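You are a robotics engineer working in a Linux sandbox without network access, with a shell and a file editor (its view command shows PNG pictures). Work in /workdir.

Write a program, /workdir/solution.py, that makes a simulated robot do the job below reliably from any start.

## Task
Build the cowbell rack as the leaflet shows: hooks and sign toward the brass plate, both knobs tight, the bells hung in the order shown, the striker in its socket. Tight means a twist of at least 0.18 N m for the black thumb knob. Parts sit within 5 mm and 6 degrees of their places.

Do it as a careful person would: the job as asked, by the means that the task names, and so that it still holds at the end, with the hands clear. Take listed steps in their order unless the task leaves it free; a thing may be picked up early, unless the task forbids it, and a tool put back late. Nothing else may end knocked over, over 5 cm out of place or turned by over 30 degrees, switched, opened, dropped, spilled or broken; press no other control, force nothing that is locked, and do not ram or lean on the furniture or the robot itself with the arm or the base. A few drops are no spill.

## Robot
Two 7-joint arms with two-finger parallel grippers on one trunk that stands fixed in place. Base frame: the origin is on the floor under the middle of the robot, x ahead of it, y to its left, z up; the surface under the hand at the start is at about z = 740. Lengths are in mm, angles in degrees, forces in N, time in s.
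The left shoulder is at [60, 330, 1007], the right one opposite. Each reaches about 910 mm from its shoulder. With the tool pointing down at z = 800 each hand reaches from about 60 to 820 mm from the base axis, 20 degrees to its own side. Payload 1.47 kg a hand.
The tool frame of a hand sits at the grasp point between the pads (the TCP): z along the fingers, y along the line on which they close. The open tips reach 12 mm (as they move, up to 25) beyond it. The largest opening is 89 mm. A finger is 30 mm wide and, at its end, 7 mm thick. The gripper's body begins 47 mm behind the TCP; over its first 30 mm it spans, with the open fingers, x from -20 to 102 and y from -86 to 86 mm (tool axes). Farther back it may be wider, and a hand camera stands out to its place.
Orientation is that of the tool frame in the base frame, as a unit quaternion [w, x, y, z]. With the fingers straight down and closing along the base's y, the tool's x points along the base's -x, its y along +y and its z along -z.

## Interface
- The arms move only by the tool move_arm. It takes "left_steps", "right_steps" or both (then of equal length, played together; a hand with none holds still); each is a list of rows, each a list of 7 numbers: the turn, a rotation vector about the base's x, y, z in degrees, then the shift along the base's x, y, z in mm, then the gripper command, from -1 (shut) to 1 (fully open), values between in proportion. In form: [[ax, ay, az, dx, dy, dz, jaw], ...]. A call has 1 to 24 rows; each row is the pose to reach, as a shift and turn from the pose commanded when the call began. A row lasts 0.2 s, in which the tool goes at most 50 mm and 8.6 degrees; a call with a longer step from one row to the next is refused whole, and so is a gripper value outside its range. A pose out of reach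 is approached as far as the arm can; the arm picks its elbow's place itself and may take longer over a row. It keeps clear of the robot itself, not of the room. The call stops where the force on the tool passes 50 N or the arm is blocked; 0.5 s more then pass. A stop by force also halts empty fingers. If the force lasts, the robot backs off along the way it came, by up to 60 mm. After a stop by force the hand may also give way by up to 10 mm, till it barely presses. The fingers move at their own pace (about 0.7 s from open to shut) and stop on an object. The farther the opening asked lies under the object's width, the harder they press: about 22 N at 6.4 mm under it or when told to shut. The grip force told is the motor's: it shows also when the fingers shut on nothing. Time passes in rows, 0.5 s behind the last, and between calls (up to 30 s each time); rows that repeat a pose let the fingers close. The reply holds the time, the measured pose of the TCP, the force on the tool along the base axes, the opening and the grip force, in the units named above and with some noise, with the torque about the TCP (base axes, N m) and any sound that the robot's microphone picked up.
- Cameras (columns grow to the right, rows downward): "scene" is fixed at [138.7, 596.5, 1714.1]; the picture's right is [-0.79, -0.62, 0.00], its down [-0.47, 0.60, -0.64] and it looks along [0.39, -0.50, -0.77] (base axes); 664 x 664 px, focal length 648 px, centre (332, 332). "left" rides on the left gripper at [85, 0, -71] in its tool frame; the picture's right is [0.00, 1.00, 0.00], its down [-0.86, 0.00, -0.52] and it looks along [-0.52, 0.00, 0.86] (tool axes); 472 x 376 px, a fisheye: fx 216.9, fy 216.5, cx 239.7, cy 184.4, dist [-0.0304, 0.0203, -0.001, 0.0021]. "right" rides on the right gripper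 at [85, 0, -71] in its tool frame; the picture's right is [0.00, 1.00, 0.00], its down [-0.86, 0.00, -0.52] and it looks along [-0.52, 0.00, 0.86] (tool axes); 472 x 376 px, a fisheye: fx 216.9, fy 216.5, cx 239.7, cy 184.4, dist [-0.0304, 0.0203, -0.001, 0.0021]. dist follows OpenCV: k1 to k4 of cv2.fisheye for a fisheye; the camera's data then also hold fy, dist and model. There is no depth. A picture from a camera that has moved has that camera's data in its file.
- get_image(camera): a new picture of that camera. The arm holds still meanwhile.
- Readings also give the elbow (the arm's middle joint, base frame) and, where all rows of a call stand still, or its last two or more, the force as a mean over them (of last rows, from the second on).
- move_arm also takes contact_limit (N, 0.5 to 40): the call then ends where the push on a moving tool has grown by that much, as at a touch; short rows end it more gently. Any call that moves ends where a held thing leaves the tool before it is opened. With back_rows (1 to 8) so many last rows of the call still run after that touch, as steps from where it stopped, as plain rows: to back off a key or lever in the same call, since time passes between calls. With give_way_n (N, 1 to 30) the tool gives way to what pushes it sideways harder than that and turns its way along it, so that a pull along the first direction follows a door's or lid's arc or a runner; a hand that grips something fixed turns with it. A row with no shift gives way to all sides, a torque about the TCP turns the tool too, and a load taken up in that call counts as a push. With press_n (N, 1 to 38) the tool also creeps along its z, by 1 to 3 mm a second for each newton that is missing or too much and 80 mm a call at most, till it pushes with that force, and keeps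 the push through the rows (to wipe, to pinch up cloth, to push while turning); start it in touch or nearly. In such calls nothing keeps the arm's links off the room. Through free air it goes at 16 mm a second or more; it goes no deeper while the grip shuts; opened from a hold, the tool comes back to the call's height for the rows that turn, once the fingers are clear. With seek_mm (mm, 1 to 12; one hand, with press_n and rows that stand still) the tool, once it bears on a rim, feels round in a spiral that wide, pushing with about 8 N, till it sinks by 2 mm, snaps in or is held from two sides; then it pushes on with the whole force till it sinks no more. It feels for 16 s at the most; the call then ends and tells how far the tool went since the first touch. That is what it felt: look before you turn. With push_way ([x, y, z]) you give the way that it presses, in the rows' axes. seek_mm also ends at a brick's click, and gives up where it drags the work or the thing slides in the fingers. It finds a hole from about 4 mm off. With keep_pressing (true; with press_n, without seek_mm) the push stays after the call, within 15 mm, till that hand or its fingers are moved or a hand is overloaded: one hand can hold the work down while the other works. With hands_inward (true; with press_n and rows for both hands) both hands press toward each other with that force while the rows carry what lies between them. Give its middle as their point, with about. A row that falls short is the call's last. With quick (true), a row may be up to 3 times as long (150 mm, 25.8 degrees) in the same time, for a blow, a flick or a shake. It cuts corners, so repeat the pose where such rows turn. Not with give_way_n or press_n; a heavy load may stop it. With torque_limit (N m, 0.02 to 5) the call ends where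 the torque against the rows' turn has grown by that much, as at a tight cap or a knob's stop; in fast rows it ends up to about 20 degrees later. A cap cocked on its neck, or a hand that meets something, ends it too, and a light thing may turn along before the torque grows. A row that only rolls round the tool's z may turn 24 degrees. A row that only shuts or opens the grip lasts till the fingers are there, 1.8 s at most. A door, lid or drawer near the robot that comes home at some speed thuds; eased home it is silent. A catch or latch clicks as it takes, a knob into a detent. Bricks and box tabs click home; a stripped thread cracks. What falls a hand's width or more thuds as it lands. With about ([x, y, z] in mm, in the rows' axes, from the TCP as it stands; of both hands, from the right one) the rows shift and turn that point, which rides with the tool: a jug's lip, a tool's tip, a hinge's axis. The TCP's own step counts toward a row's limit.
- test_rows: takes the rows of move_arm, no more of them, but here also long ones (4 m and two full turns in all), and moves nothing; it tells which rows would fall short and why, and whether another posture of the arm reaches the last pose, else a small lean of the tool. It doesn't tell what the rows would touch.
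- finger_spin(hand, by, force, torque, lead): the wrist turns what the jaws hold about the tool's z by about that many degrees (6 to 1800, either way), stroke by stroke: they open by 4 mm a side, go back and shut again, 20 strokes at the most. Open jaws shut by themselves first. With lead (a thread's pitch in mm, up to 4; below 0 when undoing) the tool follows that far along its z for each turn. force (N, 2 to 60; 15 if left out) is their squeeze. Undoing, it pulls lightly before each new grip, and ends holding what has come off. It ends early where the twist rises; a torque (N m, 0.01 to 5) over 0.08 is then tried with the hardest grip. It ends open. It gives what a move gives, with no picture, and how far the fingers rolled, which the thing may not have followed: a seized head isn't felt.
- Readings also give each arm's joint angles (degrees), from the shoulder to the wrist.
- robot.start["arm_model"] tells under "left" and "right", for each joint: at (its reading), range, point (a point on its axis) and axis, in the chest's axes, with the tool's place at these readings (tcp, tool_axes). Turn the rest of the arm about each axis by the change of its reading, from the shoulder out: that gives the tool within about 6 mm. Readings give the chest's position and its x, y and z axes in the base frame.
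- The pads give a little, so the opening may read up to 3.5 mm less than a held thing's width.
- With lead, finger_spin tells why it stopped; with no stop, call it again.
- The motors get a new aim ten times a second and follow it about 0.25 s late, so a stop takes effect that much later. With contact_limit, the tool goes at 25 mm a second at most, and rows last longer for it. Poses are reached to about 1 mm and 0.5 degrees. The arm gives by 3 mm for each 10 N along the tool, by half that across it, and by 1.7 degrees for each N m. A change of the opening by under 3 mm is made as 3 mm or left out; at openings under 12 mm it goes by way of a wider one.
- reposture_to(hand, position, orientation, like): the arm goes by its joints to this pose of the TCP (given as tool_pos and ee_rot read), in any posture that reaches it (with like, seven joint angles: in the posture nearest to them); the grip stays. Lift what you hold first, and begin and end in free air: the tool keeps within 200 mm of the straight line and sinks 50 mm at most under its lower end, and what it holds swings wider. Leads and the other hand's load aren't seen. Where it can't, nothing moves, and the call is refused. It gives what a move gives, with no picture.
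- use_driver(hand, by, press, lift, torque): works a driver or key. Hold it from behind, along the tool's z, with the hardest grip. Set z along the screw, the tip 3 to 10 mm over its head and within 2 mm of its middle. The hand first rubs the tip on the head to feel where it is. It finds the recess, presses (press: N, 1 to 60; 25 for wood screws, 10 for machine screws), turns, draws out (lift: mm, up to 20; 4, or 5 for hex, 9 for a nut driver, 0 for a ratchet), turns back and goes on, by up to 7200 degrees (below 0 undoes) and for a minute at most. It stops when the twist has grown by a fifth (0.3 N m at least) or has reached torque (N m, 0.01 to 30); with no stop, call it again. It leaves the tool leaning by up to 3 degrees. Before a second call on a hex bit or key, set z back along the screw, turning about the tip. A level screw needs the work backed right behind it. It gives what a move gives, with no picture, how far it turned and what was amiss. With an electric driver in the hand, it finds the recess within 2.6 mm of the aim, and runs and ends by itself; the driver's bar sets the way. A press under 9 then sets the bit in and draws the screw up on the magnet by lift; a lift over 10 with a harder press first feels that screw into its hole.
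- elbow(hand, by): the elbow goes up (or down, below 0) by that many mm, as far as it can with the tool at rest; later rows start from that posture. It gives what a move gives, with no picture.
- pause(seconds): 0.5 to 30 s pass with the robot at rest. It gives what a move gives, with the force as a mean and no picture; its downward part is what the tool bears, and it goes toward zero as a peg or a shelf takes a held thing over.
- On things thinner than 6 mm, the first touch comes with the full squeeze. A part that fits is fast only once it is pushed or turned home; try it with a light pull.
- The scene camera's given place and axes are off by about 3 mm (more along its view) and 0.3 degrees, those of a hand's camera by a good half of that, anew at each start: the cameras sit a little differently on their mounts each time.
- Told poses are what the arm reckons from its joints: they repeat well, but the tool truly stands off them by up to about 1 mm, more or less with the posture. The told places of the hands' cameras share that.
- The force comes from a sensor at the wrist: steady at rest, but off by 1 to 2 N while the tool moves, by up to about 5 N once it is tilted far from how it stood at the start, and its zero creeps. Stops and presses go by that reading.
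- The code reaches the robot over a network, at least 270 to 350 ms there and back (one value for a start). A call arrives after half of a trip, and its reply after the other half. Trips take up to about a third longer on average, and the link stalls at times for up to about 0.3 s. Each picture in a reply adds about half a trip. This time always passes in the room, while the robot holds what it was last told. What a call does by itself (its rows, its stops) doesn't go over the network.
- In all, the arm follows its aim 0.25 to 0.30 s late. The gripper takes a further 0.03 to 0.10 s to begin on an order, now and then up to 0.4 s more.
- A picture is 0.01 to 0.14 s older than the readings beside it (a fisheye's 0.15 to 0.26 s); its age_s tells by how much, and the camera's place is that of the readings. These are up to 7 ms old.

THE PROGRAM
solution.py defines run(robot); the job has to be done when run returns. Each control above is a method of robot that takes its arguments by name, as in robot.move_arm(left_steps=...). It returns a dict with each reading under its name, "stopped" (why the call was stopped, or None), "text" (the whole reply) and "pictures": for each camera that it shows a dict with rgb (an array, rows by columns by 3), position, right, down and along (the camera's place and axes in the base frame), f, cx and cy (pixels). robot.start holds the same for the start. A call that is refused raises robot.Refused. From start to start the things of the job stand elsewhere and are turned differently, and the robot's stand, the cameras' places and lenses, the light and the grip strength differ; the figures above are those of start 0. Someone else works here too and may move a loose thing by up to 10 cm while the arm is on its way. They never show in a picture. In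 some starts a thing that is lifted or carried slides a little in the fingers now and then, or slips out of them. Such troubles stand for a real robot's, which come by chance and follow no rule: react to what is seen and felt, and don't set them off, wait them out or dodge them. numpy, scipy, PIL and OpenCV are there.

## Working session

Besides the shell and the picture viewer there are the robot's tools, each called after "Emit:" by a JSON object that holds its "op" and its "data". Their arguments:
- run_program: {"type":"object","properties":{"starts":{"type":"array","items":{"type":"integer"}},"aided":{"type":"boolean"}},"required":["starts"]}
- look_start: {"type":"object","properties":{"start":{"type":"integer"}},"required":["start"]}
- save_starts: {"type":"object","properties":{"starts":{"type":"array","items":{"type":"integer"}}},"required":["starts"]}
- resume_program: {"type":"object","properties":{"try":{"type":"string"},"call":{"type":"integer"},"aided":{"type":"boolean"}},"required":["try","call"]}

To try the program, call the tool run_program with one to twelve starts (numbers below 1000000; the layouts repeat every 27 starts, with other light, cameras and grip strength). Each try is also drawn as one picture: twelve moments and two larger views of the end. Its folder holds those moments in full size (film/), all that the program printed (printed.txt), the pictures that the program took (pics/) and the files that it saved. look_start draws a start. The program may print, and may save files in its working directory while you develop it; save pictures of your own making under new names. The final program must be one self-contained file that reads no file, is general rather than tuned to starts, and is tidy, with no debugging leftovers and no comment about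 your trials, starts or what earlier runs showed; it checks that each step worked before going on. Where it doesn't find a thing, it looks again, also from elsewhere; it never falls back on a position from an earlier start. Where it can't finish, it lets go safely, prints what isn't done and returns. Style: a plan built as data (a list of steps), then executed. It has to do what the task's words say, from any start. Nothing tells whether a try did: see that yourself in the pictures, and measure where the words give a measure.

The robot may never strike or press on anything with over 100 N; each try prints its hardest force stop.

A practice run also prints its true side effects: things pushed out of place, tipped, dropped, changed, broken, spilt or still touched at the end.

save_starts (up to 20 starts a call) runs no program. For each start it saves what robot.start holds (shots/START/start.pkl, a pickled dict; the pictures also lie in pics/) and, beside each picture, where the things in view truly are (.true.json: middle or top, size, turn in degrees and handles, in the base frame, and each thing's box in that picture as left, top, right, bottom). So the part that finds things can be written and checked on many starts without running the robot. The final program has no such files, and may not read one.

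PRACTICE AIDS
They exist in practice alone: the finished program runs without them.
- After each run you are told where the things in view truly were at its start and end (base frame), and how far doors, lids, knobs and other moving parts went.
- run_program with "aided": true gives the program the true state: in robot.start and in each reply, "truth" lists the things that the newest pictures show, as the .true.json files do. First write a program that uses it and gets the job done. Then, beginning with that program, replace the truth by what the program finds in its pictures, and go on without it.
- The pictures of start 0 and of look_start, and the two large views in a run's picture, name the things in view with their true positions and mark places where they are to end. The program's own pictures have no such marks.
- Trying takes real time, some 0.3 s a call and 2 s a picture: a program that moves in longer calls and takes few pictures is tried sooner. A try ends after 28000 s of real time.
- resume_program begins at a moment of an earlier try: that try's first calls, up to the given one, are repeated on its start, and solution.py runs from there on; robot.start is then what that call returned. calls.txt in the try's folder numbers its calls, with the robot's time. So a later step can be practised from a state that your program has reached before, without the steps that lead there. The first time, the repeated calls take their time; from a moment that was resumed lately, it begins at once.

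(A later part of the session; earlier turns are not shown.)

Emit:
{"op": "run_program", "data": {"starts": [142,143,144,145,146,147,148,149,150,151,152,153]}}

```text
start 142: the program ran to its end; ended at 1248 s after 394 calls; force stops 0; side effects: none; picture: runs/029_start142/film.png
truly, at the start (base frame, mm): slate rack base middle [649.0, -126.0, 765.0], turned -89.0 degrees; oak post middle [605.0, 218.0, 840.0], turned -105.0 degrees; oak post middle [721.0, 187.0, 840.0], turned -105.0 degrees; hook beam middle [493.0, -15.0, 753.0], turned -97.0 degrees; supper sign middle [637.0, 401.0, 765.0], turned 19.0 degrees; red cowbell middle [613.0, -383.0, 782.0], turned -65.0 degrees; yellow cowbell middle [578.0, -492.0, 778.0], turned -144.0 degrees; green cowbell middle [537.0, -269.0, 776.0], turned 120.0 degrees; white cowbell middle [828.0, -166.0, 773.0], turned 176.0 degrees; bell striker middle [663.0, 203.0, 805.0], turned -105.0 degrees; black thumb knob middle [653.0, 333.0, 751.0], turned -105.0 degrees; black thumb knob middle [511.0, 219.0, 751.0], turned -64.0 degrees; wooden parts holder middle [663.0, 203.0, 760.0], turned -15.0 degrees
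truly, at the end (base frame, mm): slate rack base middle [640.0, -126.0, 765.0], turned -86.0 degrees; oak post middle [674.0, -291.0, 849.0], turned -177.0 degrees; oak post middle [650.0, 43.0, 849.0], turned -87.0 degrees; hook beam middle [641.0, -125.0, 923.0], turned -86.0 degrees; supper sign middle [662.0, -123.0, 953.0], turned -86.0 degrees; red cowbell middle [618.0, -16.0, 884.0], turned -86.0 degrees; yellow cowbell middle [624.0, -90.0, 887.0], turned -86.0 degrees; green cowbell middle [628.0, -163.0, 890.0], turned 94.0 degrees; white cowbell middle [633.0, -237.0, 892.0], turned -86.0 degrees; bell striker middle [609.0, -301.0, 813.0], turned -101.0 degrees; black thumb knob middle [673.0, -291.0, 939.0], turned -163.0 degrees; black thumb knob middle [650.0, 43.0, 939.0], turned -82.0 degrees

start 143: the program ran to its end; ended at 1215 s after 373 calls; force stops 0; side effects: none; picture: runs/029_start143/film.png
truly, at the start (base frame, mm): slate rack base middle [707.0, -161.0, 765.0], turned -83.0 degrees; oak post middle [397.0, 192.0, 840.0], turned -58.0 degrees; oak post middle [499.0, 256.0, 840.0], turned -58.0 degrees; hook beam middle [432.0, -121.0, 753.0], turned -90.0 degrees; supper sign middle [614.0, 366.0, 765.0], turned -15.0 degrees; red cowbell middle [716.0, -477.0, 782.0], turned 113.0 degrees; yellow cowbell middle [538.0, -495.0, 778.0], turned -85.0 degrees; green cowbell middle [450.0, -407.0, 776.0], turned -97.0 degrees; white cowbell middle [359.0, -252.0, 773.0], turned -74.0 degrees; bell striker middle [448.0, 224.0, 805.0], turned -58.0 degrees; black thumb knob middle [361.0, -164.0, 751.0], turned 140.0 degrees; black thumb knob middle [509.0, -16.0, 751.0], turned 94.0 degrees; wooden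 parts holder middle [448.0, 224.0, 760.0], turned 32.0 degrees
truly, at the end (base frame, mm): slate rack base middle [651.0, -169.0, 765.0], turned -76.0 degrees; oak post middle [713.0, -327.0, 849.0], turned -78.0 degrees; oak post middle [633.0, -1.0, 849.0], turned -77.0 degrees; hook beam middle [652.0, -169.0, 923.0], turned -76.0 degrees; supper sign middle [673.0, -163.0, 953.0], turned -76.0 degrees; yellow cowbell middle [630.0, -136.0, 887.0], turned -76.0 degrees; green cowbell middle [647.0, -208.0, 890.0], turned -76.0 degrees; white cowbell middle [665.0, -280.0, 892.0], turned -76.0 degrees; bell striker middle [650.0, -348.0, 813.0], turned -59.0 degrees; black thumb knob middle [712.0, -327.0, 939.0], turned 93.0 degrees; wooden parts holder middle [448.0, 223.0, 760.0], turned 32.0 degrees

start 144: the program ran to its end; ended at 1333 s after 404 calls; force stops 0; side effects: none; picture: runs/029_start144/film.png
truly, at the start (base frame, mm): slate rack base middle [717.0, 77.0, 765.0], turned -70.0 degrees; oak post middle [509.0, 376.0, 840.0], turned -101.0 degrees; oak post middle [627.0, 354.0, 840.0], turned -101.0 degrees; hook beam middle [515.0, 57.0, 753.0], turned -93.0 degrees; supper sign middle [591.0, 521.0, 765.0], turned -41.0 degrees; red cowbell middle [575.0, -258.0, 782.0], turned 41.0 degrees; yellow cowbell middle [675.0, -350.0, 778.0], turned -8.0 degrees; green cowbell middle [785.0, -290.0, 776.0], turned -29.0 degrees; white cowbell middle [626.0, -188.0, 773.0], turned -176.0 degrees; bell striker middle [568.0, 365.0, 805.0], turned -101.0 degrees; black thumb knob middle [428.0, 157.0, 751.0], turned 123.0 degrees; black thumb knob middle [438.0, 324.0, 751.0], turned -39.0 degrees; wooden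 parts holder middle [568.0, 365.0, 760.0], turned -11.0 degrees
truly, at the end (base frame, mm): slate rack base middle [658.0, 58.0, 765.0], turned -91.0 degrees; oak post middle [677.0, -110.0, 849.0], turned 178.0 degrees; oak post middle [682.0, 225.0, 849.0], turned -92.0 degrees; hook beam middle [657.0, 58.0, 923.0], turned -91.0 degrees; supper sign middle [679.0, 58.0, 953.0], turned -91.0 degrees; red cowbell middle [644.0, 169.0, 884.0], turned 89.0 degrees; yellow cowbell middle [644.0, 95.0, 887.0], turned 89.0 degrees; green cowbell middle [642.0, 21.0, 890.0], turned -91.0 degrees; white cowbell middle [640.0, -53.0, 892.0], turned 89.0 degrees; bell striker middle [612.0, -115.0, 813.0], turned 75.0 degrees; black thumb knob middle [677.0, -110.0, 939.0], turned 86.0 degrees; black thumb knob middle [681.0, 225.0, 939.0], turned -57.0 degrees; wooden parts holder middle [568.0, 365.0, 760.0], turned -10.0 degrees
Setback: a part slipped out of the right hand

start 145: the program ran to its end; ended at 1532 s after 483 calls; force stops 0; side effects: none; picture: runs/029_start145/film.png
truly, at the start (base frame, mm): slate rack base middle [774.0, -77.0, 765.0], turned -92.0 degrees; oak post middle [445.0, 253.0, 840.0], turned -120.0 degrees; oak post middle [548.0, 192.0, 840.0], turned -120.0 degrees; hook beam middle [457.0, -74.0, 753.0], turned -95.0 degrees; supper sign middle [730.0, 292.0, 765.0], turned -4.0 degrees; red cowbell middle [432.0, -505.0, 782.0], turned 85.0 degrees; yellow cowbell middle [598.0, -362.0, 778.0], turned -39.0 degrees; green cowbell middle [752.0, -402.0, 776.0], turned -180.0 degrees; white cowbell middle [446.0, -310.0, 773.0], turned -48.0 degrees; bell striker middle [496.0, 223.0, 805.0],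 turned -120.0 degrees; black thumb knob middle [585.0, 102.0, 751.0], turned 67.0 degrees; black thumb knob middle [671.0, 104.0, 751.0], turned 91.0 degrees; wooden parts holder middle [496.0, 223.0, 760.0], turned -30.0 degrees
truly, at the end (base frame, mm): slate rack base middle [672.0, -81.0, 765.0], turned -84.0 degrees; oak post middle [710.0, -246.0, 849.0], turned -176.0 degrees; oak post middle [677.0, 88.0, 849.0], turned -85.0 degrees; hook beam middle [672.0, -82.0, 923.0], turned -84.0 degrees; supper sign middle [694.0, -79.0, 953.0], turned -84.0 degrees; red cowbell middle [647.0, 27.0, 884.0], turned 96.0 degrees; yellow cowbell middle [654.0, -47.0, 887.0], turned -84.0 degrees; green cowbell middle [661.0, -120.0, 890.0], turned -84.0 degrees; white cowbell middle [668.0, -194.0, 892.0], turned -84.0 degrees; bell striker middle [645.0, -258.0, 813.0], turned -115.0 degrees; black thumb knob middle [677.0, 88.0, 939.0], turned 52.0 degrees; black thumb knob middle [710.0, -246.0, 939.0], turned 33.0 degrees; wooden parts holder middle [496.0, 223.0, 760.0], turned -30.0 degrees

start 146: the program ran to its end; ended at 1255 s after 370 calls; force stops 0; side effects: none; picture: runs/029_start146/film.png
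truly, at the start (base frame, mm): slate rack base middle [678.0, -92.0, 765.0], turned 74.0 degrees; oak post middle [559.0, 180.0, 840.0], turned -82.0 degrees; oak post middle [678.0, 197.0, 840.0], turned -82.0 degrees; hook beam middle [486.0, -150.0, 753.0], turned -89.0 degrees; supper sign middle [536.0, 297.0, 765.0], turned 6.0 degrees; red cowbell middle [459.0, -470.0, 782.0], turned -159.0 degrees; yellow cowbell middle [589.0, -372.0, 778.0], turned 126.0 degrees; green cowbell middle [688.0, -358.0, 776.0], turned 109.0 degrees; white cowbell middle [680.0, -569.0, 773.0], turned -74.0 degrees; bell striker middle [618.0, 188.0, 805.0], turned -82.0 degrees; black thumb knob middle [445.0, 121.0, 751.0], turned 5.0 degrees; black thumb knob middle [400.0, -41.0, 751.0], turned 38.0 degrees; wooden parts holder middle [618.0, 188.0, 760.0], turned 8.0 degrees
truly, at the end (base frame, mm): slate rack base middle [639.0, -81.0, 765.0], turned 87.0 degrees; oak post middle [626.0, 88.0, 849.0], turned -94.0 degrees; oak post middle [609.0, -248.0, 849.0], turned -4.0 degrees; hook beam middle [640.0, -81.0, 923.0], turned 87.0 degrees; supper sign middle [619.0, -81.0, 953.0], turned 87.0 degrees; red cowbell middle [651.0, -192.0, 884.0], turned -93.0 degrees; yellow cowbell middle [655.0, -119.0, 887.0], turned 87.0 degrees; green cowbell middle [657.0, -45.0, 890.0], turned 87.0 degrees; white cowbell middle [662.0, 29.0, 892.0], turned -93.0 degrees; bell striker middle [691.0, 89.0, 813.0], turned -31.0 degrees; black thumb knob middle [610.0, -248.0, 939.0], turned -45.0 degrees; black thumb knob middle [627.0, 88.0, 939.0], turned 57.0 degrees

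start 147: the program ran to its end; ended at 1335 s after 416 calls; force stops 0; side effects: none; picture: runs/029_start147/film.png
truly, at the start (base frame, mm): slate rack base middle [661.0, 8.0, 765.0], turned -107.0 degrees; oak post middle [586.0, 356.0, 840.0], turned -86.0 degrees; oak post middle [706.0, 365.0, 840.0], turned -86.0 degrees; hook beam middle [493.0, 30.0, 753.0], turned -90.0 degrees; supper sign middle [715.0, 468.0, 765.0], turned 14.0 degrees; red cowbell middle [593.0, -286.0, 782.0], turned -19.0 degrees; yellow cowbell middle [414.0, 2.0, 778.0], turned -70.0 degrees; green cowbell middle [485.0, -218.0, 776.0], turned -125.0 degrees; white cowbell middle [508.0, -323.0, 773.0], turned -45.0 degrees; bell striker middle [646.0, 361.0, 805.0], turned -86.0 degrees; black thumb knob middle [471.0, 359.0, 751.0], turned 179.0 degrees; black thumb knob middle [637.0, 287.0, 751.0], turned 92.0 degrees
truly, at the end (base frame, mm): slate rack base middle [650.0, 12.0, 765.0], turned -103.0 degrees; oak post middle [635.0, -156.0, 849.0], turned -14.0 degrees; oak post middle [708.0, 171.0, 849.0], turned -104.0 degrees; hook beam middle [651.0, 12.0, 923.0], turned -103.0 degrees; supper sign middle [672.0, 9.0, 953.0], turned -103.0 degrees; red cowbell middle [660.0, 124.0, 884.0], turned -103.0 degrees; yellow cowbell middle [644.0, 52.0, 887.0], turned -102.0 degrees; green cowbell middle [628.0, -20.0, 890.0], turned -103.0 degrees; white cowbell middle [612.0, -93.0, 892.0], turned -103.0 degrees; bell striker middle [569.0, -148.0, 813.0], turned 108.0 degrees; black thumb knob middle [707.0, 171.0, 939.0], turned 156.0 degrees; black thumb knob middle [634.0, -156.0, 939.0], turned -5.0 degrees
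Setback: the first knob does not go into its place
Setback: the fingers missed the red bell

start 148: the program ran to its end; ended at 1149 s after 340 calls; force stops 0; side effects: none; picture: runs/029_start148/film.png
truly, at the start (base frame, mm): slate rack base middle [643.0, 54.0, 765.0], turned -93.0 degrees; oak post middle [540.0, 409.0, 840.0], turned -111.0 degrees; oak post middle [652.0, 366.0, 840.0], turned -111.0 degrees; hook beam middle [434.0, 99.0, 753.0], turned -90.0 degrees; supper sign middle [551.0, 481.0, 765.0], turned 6.0 degrees; red cowbell middle [607.0, -203.0, 782.0], turned 151.0 degrees; yellow cowbell middle [490.0, -154.0, 778.0], turned 163.0 degrees; green cowbell middle [623.0, -293.0, 776.0], turned 77.0 degrees; white cowbell middle [484.0, -372.0, 773.0], turned -27.0 degrees; bell striker middle [596.0, 388.0, 805.0], turned -111.0 degrees; black thumb knob middle [433.0, 387.0, 751.0], turned -148.0 degrees; black thumb knob middle [571.0, 551.0, 751.0], turned 123.0 degrees; wooden parts holder middle [596.0, 388.0, 760.0], turned -21.0 degrees
truly, at the end (base frame, mm): slate rack base middle [643.0, 54.0, 765.0], turned -93.0 degrees; oak post middle [657.0, -115.0, 849.0], turned 176.0 degrees; oak post middle [673.0, 221.0, 848.0], turned -94.0 degrees; hook beam middle [644.0, 53.0, 923.0], turned -93.0 degrees; supper sign middle [666.0, 51.0, 953.0], turned -93.0 degrees; red cowbell middle [636.0, 164.0, 884.0], turned -93.0 degrees; yellow cowbell middle [630.0, 90.0, 887.0], turned -93.0 degrees; green cowbell middle [627.0, 16.0, 890.0], turned 87.0 degrees; white cowbell middle [623.0, -58.0, 892.0], turned -93.0 degrees; bell striker middle [592.0, -117.0, 813.0], turned 58.0 degrees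; black thumb knob middle [672.0, 221.0, 939.0], turned 169.0 degrees; black thumb knob middle [657.0, -115.0, 939.0], turned 18.0 degrees; wooden parts holder middle [595.0, 388.0, 760.0], turned -21.0 degrees

start 149: the program ran to its end; ended at 1186 s after 361 calls; force stops 0; side effects: none; picture: runs/029_start149/film.png
truly, at the start (base frame, mm): slate rack base middle [602.0, 8.0, 765.0], turned -92.0 degrees; oak post middle [609.0, 292.0, 840.0], turned -87.0 degrees; oak post middle [729.0, 299.0, 840.0], turned -87.0 degrees; hook beam middle [461.0, -58.0, 753.0], turned -86.0 degrees; supper sign middle [594.0, 421.0, 765.0], turned 17.0 degrees; red cowbell middle [588.0, -312.0, 782.0], turned -38.0 degrees; yellow cowbell middle [438.0, -372.0, 778.0], turned -160.0 degrees; green cowbell middle [366.0, -186.0, 776.0], turned -123.0 degrees; white cowbell middle [729.0, -120.0, 773.0], turned 25.0 degrees; bell striker middle [669.0, 295.0, 805.0], turned -87.0 degrees; black thumb knob middle [730.0, 24.0, 751.0], turned -5.0 degrees; black thumb knob middle [378.0, 29.0, 751.0], turned -117.0 degrees; wooden parts holder middle [669.0, 295.0, 760.0], turned 3.0 degrees
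truly, at the end (base frame, mm): slate rack base middle [602.0, 8.0, 765.0], turned -92.0 degrees; oak post middle [620.0, -160.0, 849.0], turned -3.0 degrees; oak post middle [629.0, 175.0, 849.0], turned -92.0 degrees; hook beam middle [603.0, 9.0, 923.0], turned -92.0 degrees; supper sign middle [625.0, 8.0, 953.0], turned -92.0 degrees; yellow cowbell middle [588.0, 46.0, 887.0], turned 88.0 degrees; green cowbell middle [588.0, -28.0, 890.0], turned -92.0 degrees; white cowbell middle [584.0, -102.0, 892.0], turned 89.0 degrees; bell striker middle [554.0, -164.0, 813.0], turned 148.0 degrees; black thumb knob middle [619.0, -160.0, 939.0], turned -139.0 degrees; black thumb knob middle [628.0, 175.0, 939.0], turned -101.0 degrees
Setback: the first knob does not go into its place

start 150: the program ran to its end; ended at 1263 s after 382 calls; force stops 0; side effects: none; picture: runs/029_start150/film.png
truly, at the start (base frame, mm): slate rack base middle [684.0, 12.0, 765.0], turned -82.0 degrees; oak post middle [568.0, 319.0, 840.0], turned -85.0 degrees; oak post middle [688.0, 329.0, 840.0], turned -85.0 degrees; hook beam middle [543.0, 30.0, 753.0], turned -90.0 degrees; supper sign middle [574.0, 428.0, 765.0], turned -31.0 degrees; red cowbell middle [472.0, -222.0, 782.0], turned 118.0 degrees; yellow cowbell middle [492.0, -417.0, 778.0], turned -107.0 degrees; green cowbell middle [807.0, -259.0, 776.0], turned 146.0 degrees; white cowbell middle [673.0, -465.0, 773.0], turned -166.0 degrees; bell striker middle [628.0, 324.0, 805.0], turned -85.0 degrees; black thumb knob middle [765.0, 287.0, 751.0], turned -157.0 degrees; black thumb knob middle [467.0, 194.0, 751.0], turned -152.0 degrees
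truly, at the end (base frame, mm): slate rack base middle [667.0, 9.0, 765.0], turned -88.0 degrees; oak post middle [694.0, -159.0, 849.0], turned -179.0 degrees; oak post middle [682.0, 177.0, 849.0], turned -88.0 degrees; hook beam middle [666.0, 8.0, 923.0], turned -88.0 degrees; supper sign middle [688.0, 9.0, 953.0], turned -88.0 degrees; red cowbell middle [649.0, 118.0, 884.0], turned 92.0 degrees; yellow cowbell middle [648.0, 44.0, 887.0], turned 92.0 degrees; green cowbell middle [652.0, -30.0, 890.0], turned 92.0 degrees; white cowbell middle [653.0, -103.0, 892.0], turned -88.0 degrees; bell striker middle [629.0, -166.0, 813.0], turned 46.0 degrees; black thumb knob middle [694.0, -159.0, 939.0], turned 135.0 degrees; black thumb knob middle [682.0, 177.0, 939.0], turned -146.0 degrees

start 151: the program ran to its end; ended at 1225 s after 368 calls; force stops 0; side effects: none; picture: runs/029_start151/film.png
truly, at the start (base frame, mm): slate rack base middle [617.0, 76.0, 765.0], turned -91.0 degrees; oak post middle [542.0, 384.0, 840.0], turned -115.0 degrees; oak post middle [651.0, 333.0, 840.0], turned -115.0 degrees; hook beam middle [492.0, 61.0, 753.0], turned -89.0 degrees; supper sign middle [635.0, 528.0, 765.0], turned -8.0 degrees; red cowbell middle [742.0, 139.0, 782.0], turned 14.0 degrees; yellow cowbell middle [628.0, -248.0, 778.0], turned 100.0 degrees; green cowbell middle [433.0, -321.0, 776.0], turned -112.0 degrees; white cowbell middle [533.0, -327.0, 773.0], turned -169.0 degrees; bell striker middle [597.0, 359.0, 805.0], turned -115.0 degrees; black thumb knob middle [785.0, 258.0, 751.0], turned 110.0 degrees; black thumb knob middle [645.0, 468.0, 751.0], turned -114.0 degrees; wooden parts holder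 middle [597.0, 359.0, 760.0], turned -25.0 degrees
truly, at the end (base frame, mm): slate rack base middle [617.0, 76.0, 765.0], turned -91.0 degrees; oak post middle [635.0, -92.0, 849.0], turned -92.0 degrees; oak post middle [643.0, 243.0, 849.0], turned -91.0 degrees; hook beam middle [616.0, 76.0, 923.0], turned -92.0 degrees; supper sign middle [638.0, 77.0, 953.0], turned -92.0 degrees; red cowbell middle [604.0, 187.0, 884.0], turned 88.0 degrees; yellow cowbell middle [602.0, 114.0, 887.0], turned 88.0 degrees; green cowbell middle [600.0, 40.0, 890.0], turned 88.0 degrees; white cowbell middle [598.0, -34.0, 892.0], turned -92.0 degrees; bell striker middle [570.0, -96.0, 813.0], turned 88.0 degrees; black thumb knob middle [635.0, -92.0, 939.0], turned 126.0 degrees; black thumb knob middle [642.0, 243.0, 939.0], turned -163.0 degrees; wooden parts holder middle [596.0, 359.0, 760.0], turned -25.0 degrees
Setback: the red bell is not where it was

start 152: the program ran to its end; ended at 1333 s after 413 calls; force stops 0; side effects: none; picture: runs/029_start152/film.png
truly, at the start (base frame, mm): slate rack base middle [708.0, -245.0, 765.0], turned -100.0 degrees; oak post middle [547.0, 36.0, 840.0], turned -91.0 degrees; oak post middle [667.0, 33.0, 840.0], turned -91.0 degrees; hook beam middle [443.0, -122.0, 753.0], turned -95.0 degrees; supper sign middle [526.0, 251.0, 765.0], turned 18.0 degrees; red cowbell middle [608.0, -599.0, 782.0], turned -12.0 degrees; yellow cowbell middle [550.0, -401.0, 778.0], turned -96.0 degrees; green cowbell middle [448.0, -543.0, 776.0], turned -124.0 degrees; white cowbell middle [559.0, -200.0, 773.0], turned 83.0 degrees; bell striker middle [607.0, 35.0, 805.0], turned -91.0 degrees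; black thumb knob middle [679.0, 115.0, 751.0], turned 138.0 degrees; black thumb knob middle [786.0, 110.0, 751.0], turned 155.0 degrees
truly, at the end (base frame, mm): slate rack base middle [662.0, -239.0, 765.0], turned -85.0 degrees; oak post middle [699.0, -405.0, 848.0], turned -87.0 degrees; oak post middle [670.0, -70.0, 848.0], turned -86.0 degrees; hook beam middle [663.0, -239.0, 923.0], turned -85.0 degrees; supper sign middle [685.0, -236.0, 953.0], turned -85.0 degrees; red cowbell middle [639.0, -129.0, 884.0], turned 95.0 degrees; yellow cowbell middle [647.0, -203.0, 887.0], turned -85.0 degrees; green cowbell middle [652.0, -277.0, 890.0], turned -85.0 degrees; white cowbell middle [658.0, -351.0, 892.0], turned 95.0 degrees; bell striker middle [634.0, -416.0, 813.0], turned -71.0 degrees; black thumb knob middle [699.0, -405.0, 939.0], turned 68.0 degrees; black thumb knob middle [670.0, -70.0, 939.0], turned 73.0 degrees

start 153: the program ran to its end; ended at 1308 s after 409 calls; force stops 0; side effects: none; picture: runs/029_start153/film.png
truly, at the start (base frame, mm): slate rack base middle [653.0, 16.0, 765.0], turned 107.0 degrees; oak post middle [505.0, 303.0, 840.0], turned -89.0 degrees; oak post middle [625.0, 306.0, 840.0], turned -89.0 degrees; hook beam middle [397.0, 42.0, 753.0], turned -89.0 degrees; supper sign middle [552.0, 399.0, 765.0], turned -10.0 degrees; red cowbell middle [448.0, -430.0, 782.0], turned 95.0 degrees; yellow cowbell middle [420.0, -256.0, 778.0], turned 37.0 degrees; green cowbell middle [625.0, -278.0, 776.0], turned 160.0 degrees; white cowbell middle [673.0, -408.0, 773.0], turned 95.0 degrees; bell striker middle [565.0, 304.0, 805.0], turned -89.0 degrees; black thumb knob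 middle [384.0, 484.0, 751.0], turned 83.0 degrees; black thumb knob middle [685.0, 401.0, 751.0], turned 62.0 degrees; wooden parts holder middle [565.0, 304.0, 760.0], turned 1.0 degrees
truly, at the end (base frame, mm): slate rack base middle [636.0, 9.0, 765.0], turned 102.0 degrees; oak post middle [649.0, -160.0, 849.0], turned -79.0 degrees; oak post middle [581.0, 169.0, 849.0], turned -79.0 degrees; hook beam middle [637.0, 10.0, 923.0], turned 102.0 degrees; supper sign middle [615.0, 6.0, 953.0], turned 102.0 degrees; red cowbell middle [673.0, -96.0, 884.0], turned 102.0 degrees; yellow cowbell middle [660.0, -23.0, 887.0], turned 102.0 degrees; green cowbell middle [645.0, 49.0, 889.0], turned -78.0 degrees; white cowbell middle [627.0, 121.0, 892.0], turned 102.0 degrees; bell striker middle [644.0, 187.0, 813.0], turned -34.0 degrees; black thumb knob middle [650.0, -160.0, 939.0], turned -21.0 degrees; black thumb knob middle [582.0, 170.0, 939.0], turned 30.0 degrees; wooden parts holder middle [565.0, 304.0, 760.0], turned 1.0 degrees
```

View /workdir/runs/029_start143/film.png

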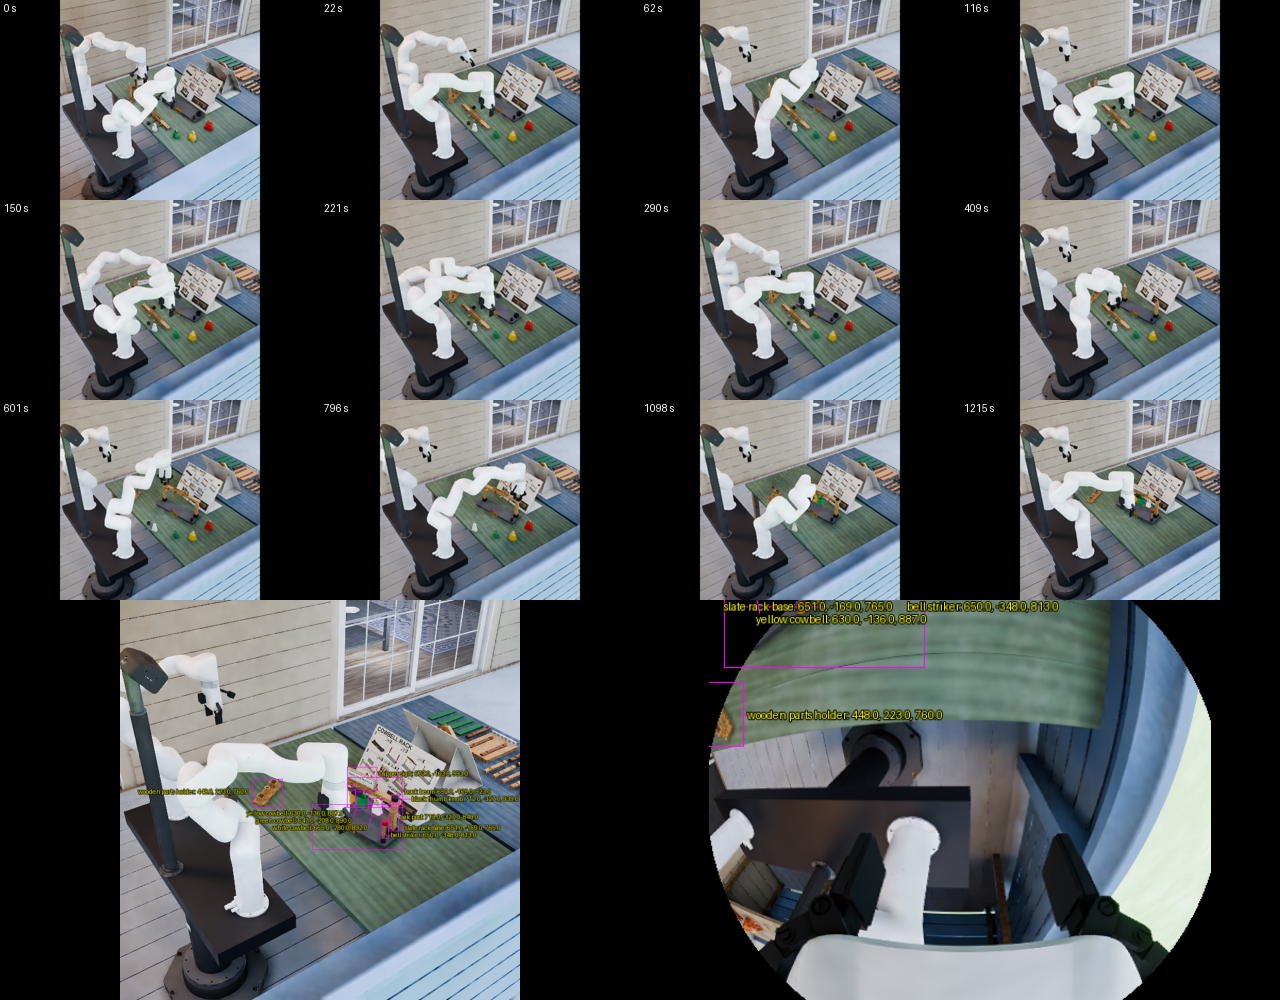

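View /workdir/runs/029_start149/film.png

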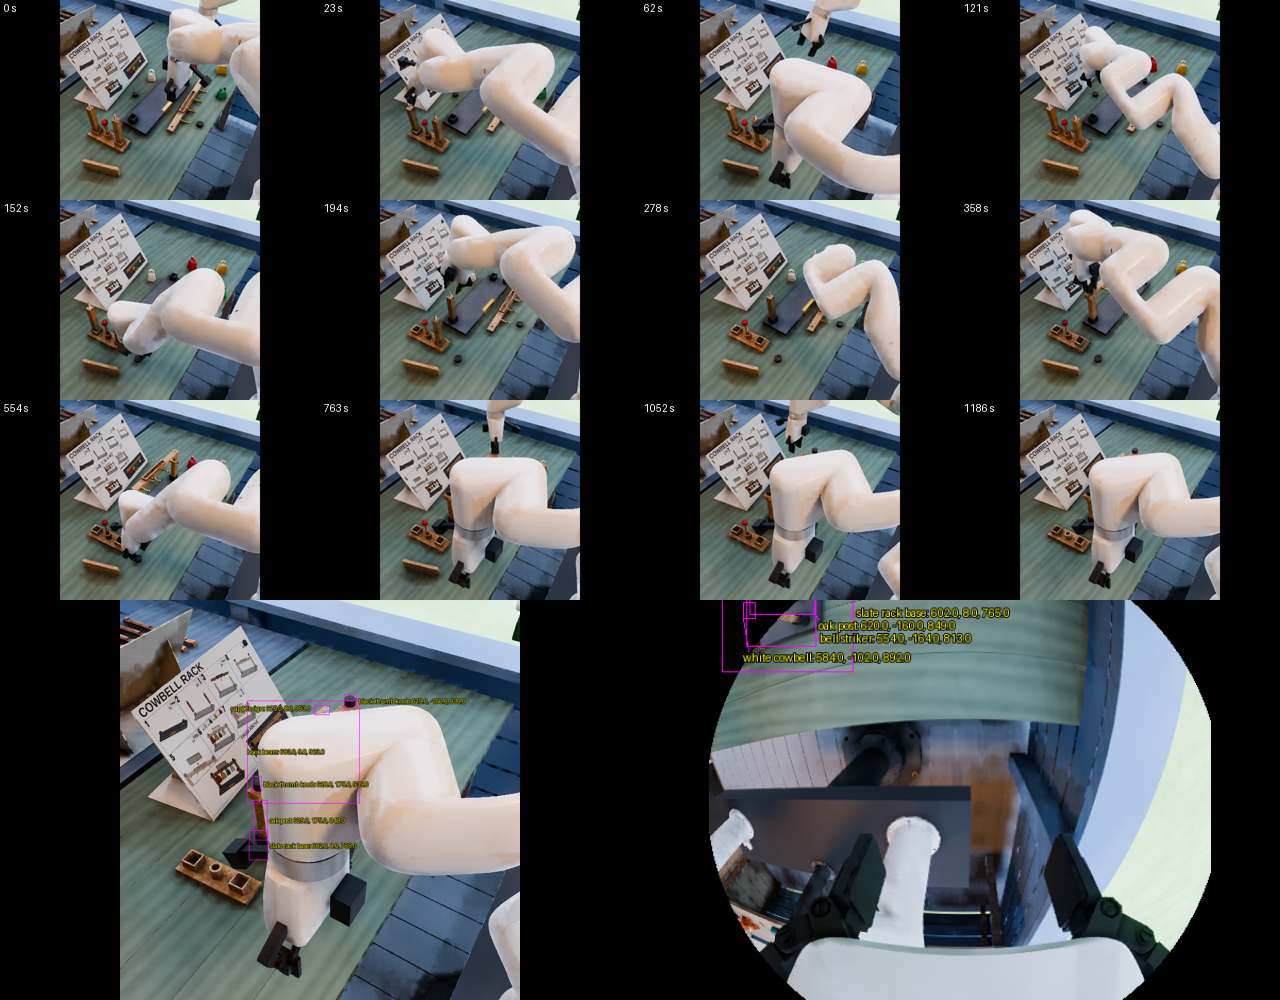

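```bash
cd /workdir; for s in $(seq 142 153); do echo "$s: spins $(grep -c finger_spin runs/029_start$s/calls.txt) | $(tr '\n' ';' < runs/029_start$s/printed.txt) | $(ls runs/029_start$s/pics | grep -v json | tail -2 | tr '\n' ' ')"; done; cmp solution.py v/solution_batch029.py && echo same
```

```text
142: spins 6 |  | 436_right.png 439_right.png 
143: spins 6 |  | 417_right.png 419_right.png 
144: spins 6 | Setback: a part slipped out of the right hand; | 448_left.png 450_left.png 
145: spins 6 |  | 530_right.png 536_right.png 
146: spins 6 |  | 411_left.png 415_left.png 
147: spins 6 | Setback: the first knob does not go into its place;Setback: the fingers missed the red bell; | 463_left.png 467_left.png 
148: spins 6 |  | 382_left.png 384_left.png 
149: spins 6 | Setback: the first knob does not go into its place; | 402_left.png 406_left.png 
150: spins 6 |  | 426_right.png 428_right.png 
151: spins 6 | Setback: the red bell is not where it was; | 412_left.png 415_left.png 
152: spins 6 |  | 458_right.png 461_right.png 
153: spins 6 |  | 452_left.png 455_left.png 
same
```

```bash
cd /workdir; python - <<'EOF'
import cv2,glob,numpy as np
def last(s,n): return [cv2.imread(f) for f in sorted(glob.glob(f'runs/029_start{s}/pics/*.png'))[-n:]]
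def lab(im,t,k):
    im=cv2.resize(im,None,fx=k,fy=k,interpolation=cv2.INTER_CUBIC);cv2.putText(im,t,(5,25),0,.8,(0,255,255),2);return im
cv2.imwrite('/tmp/m1.png',np.vstack([np.hstack([lab(i,str(s),1.6) for i in last(s,2)]) for s in (143,149)]))
r=[lab(last(s,1)[0],str(s),1) for s in range(142,154)]
cv2.imwrite('/tmp/m2.png',np.vstack([np.hstack(r[i:i+4]) for i in (0,4,8)]))
EOF
```

```text
(no output)
```

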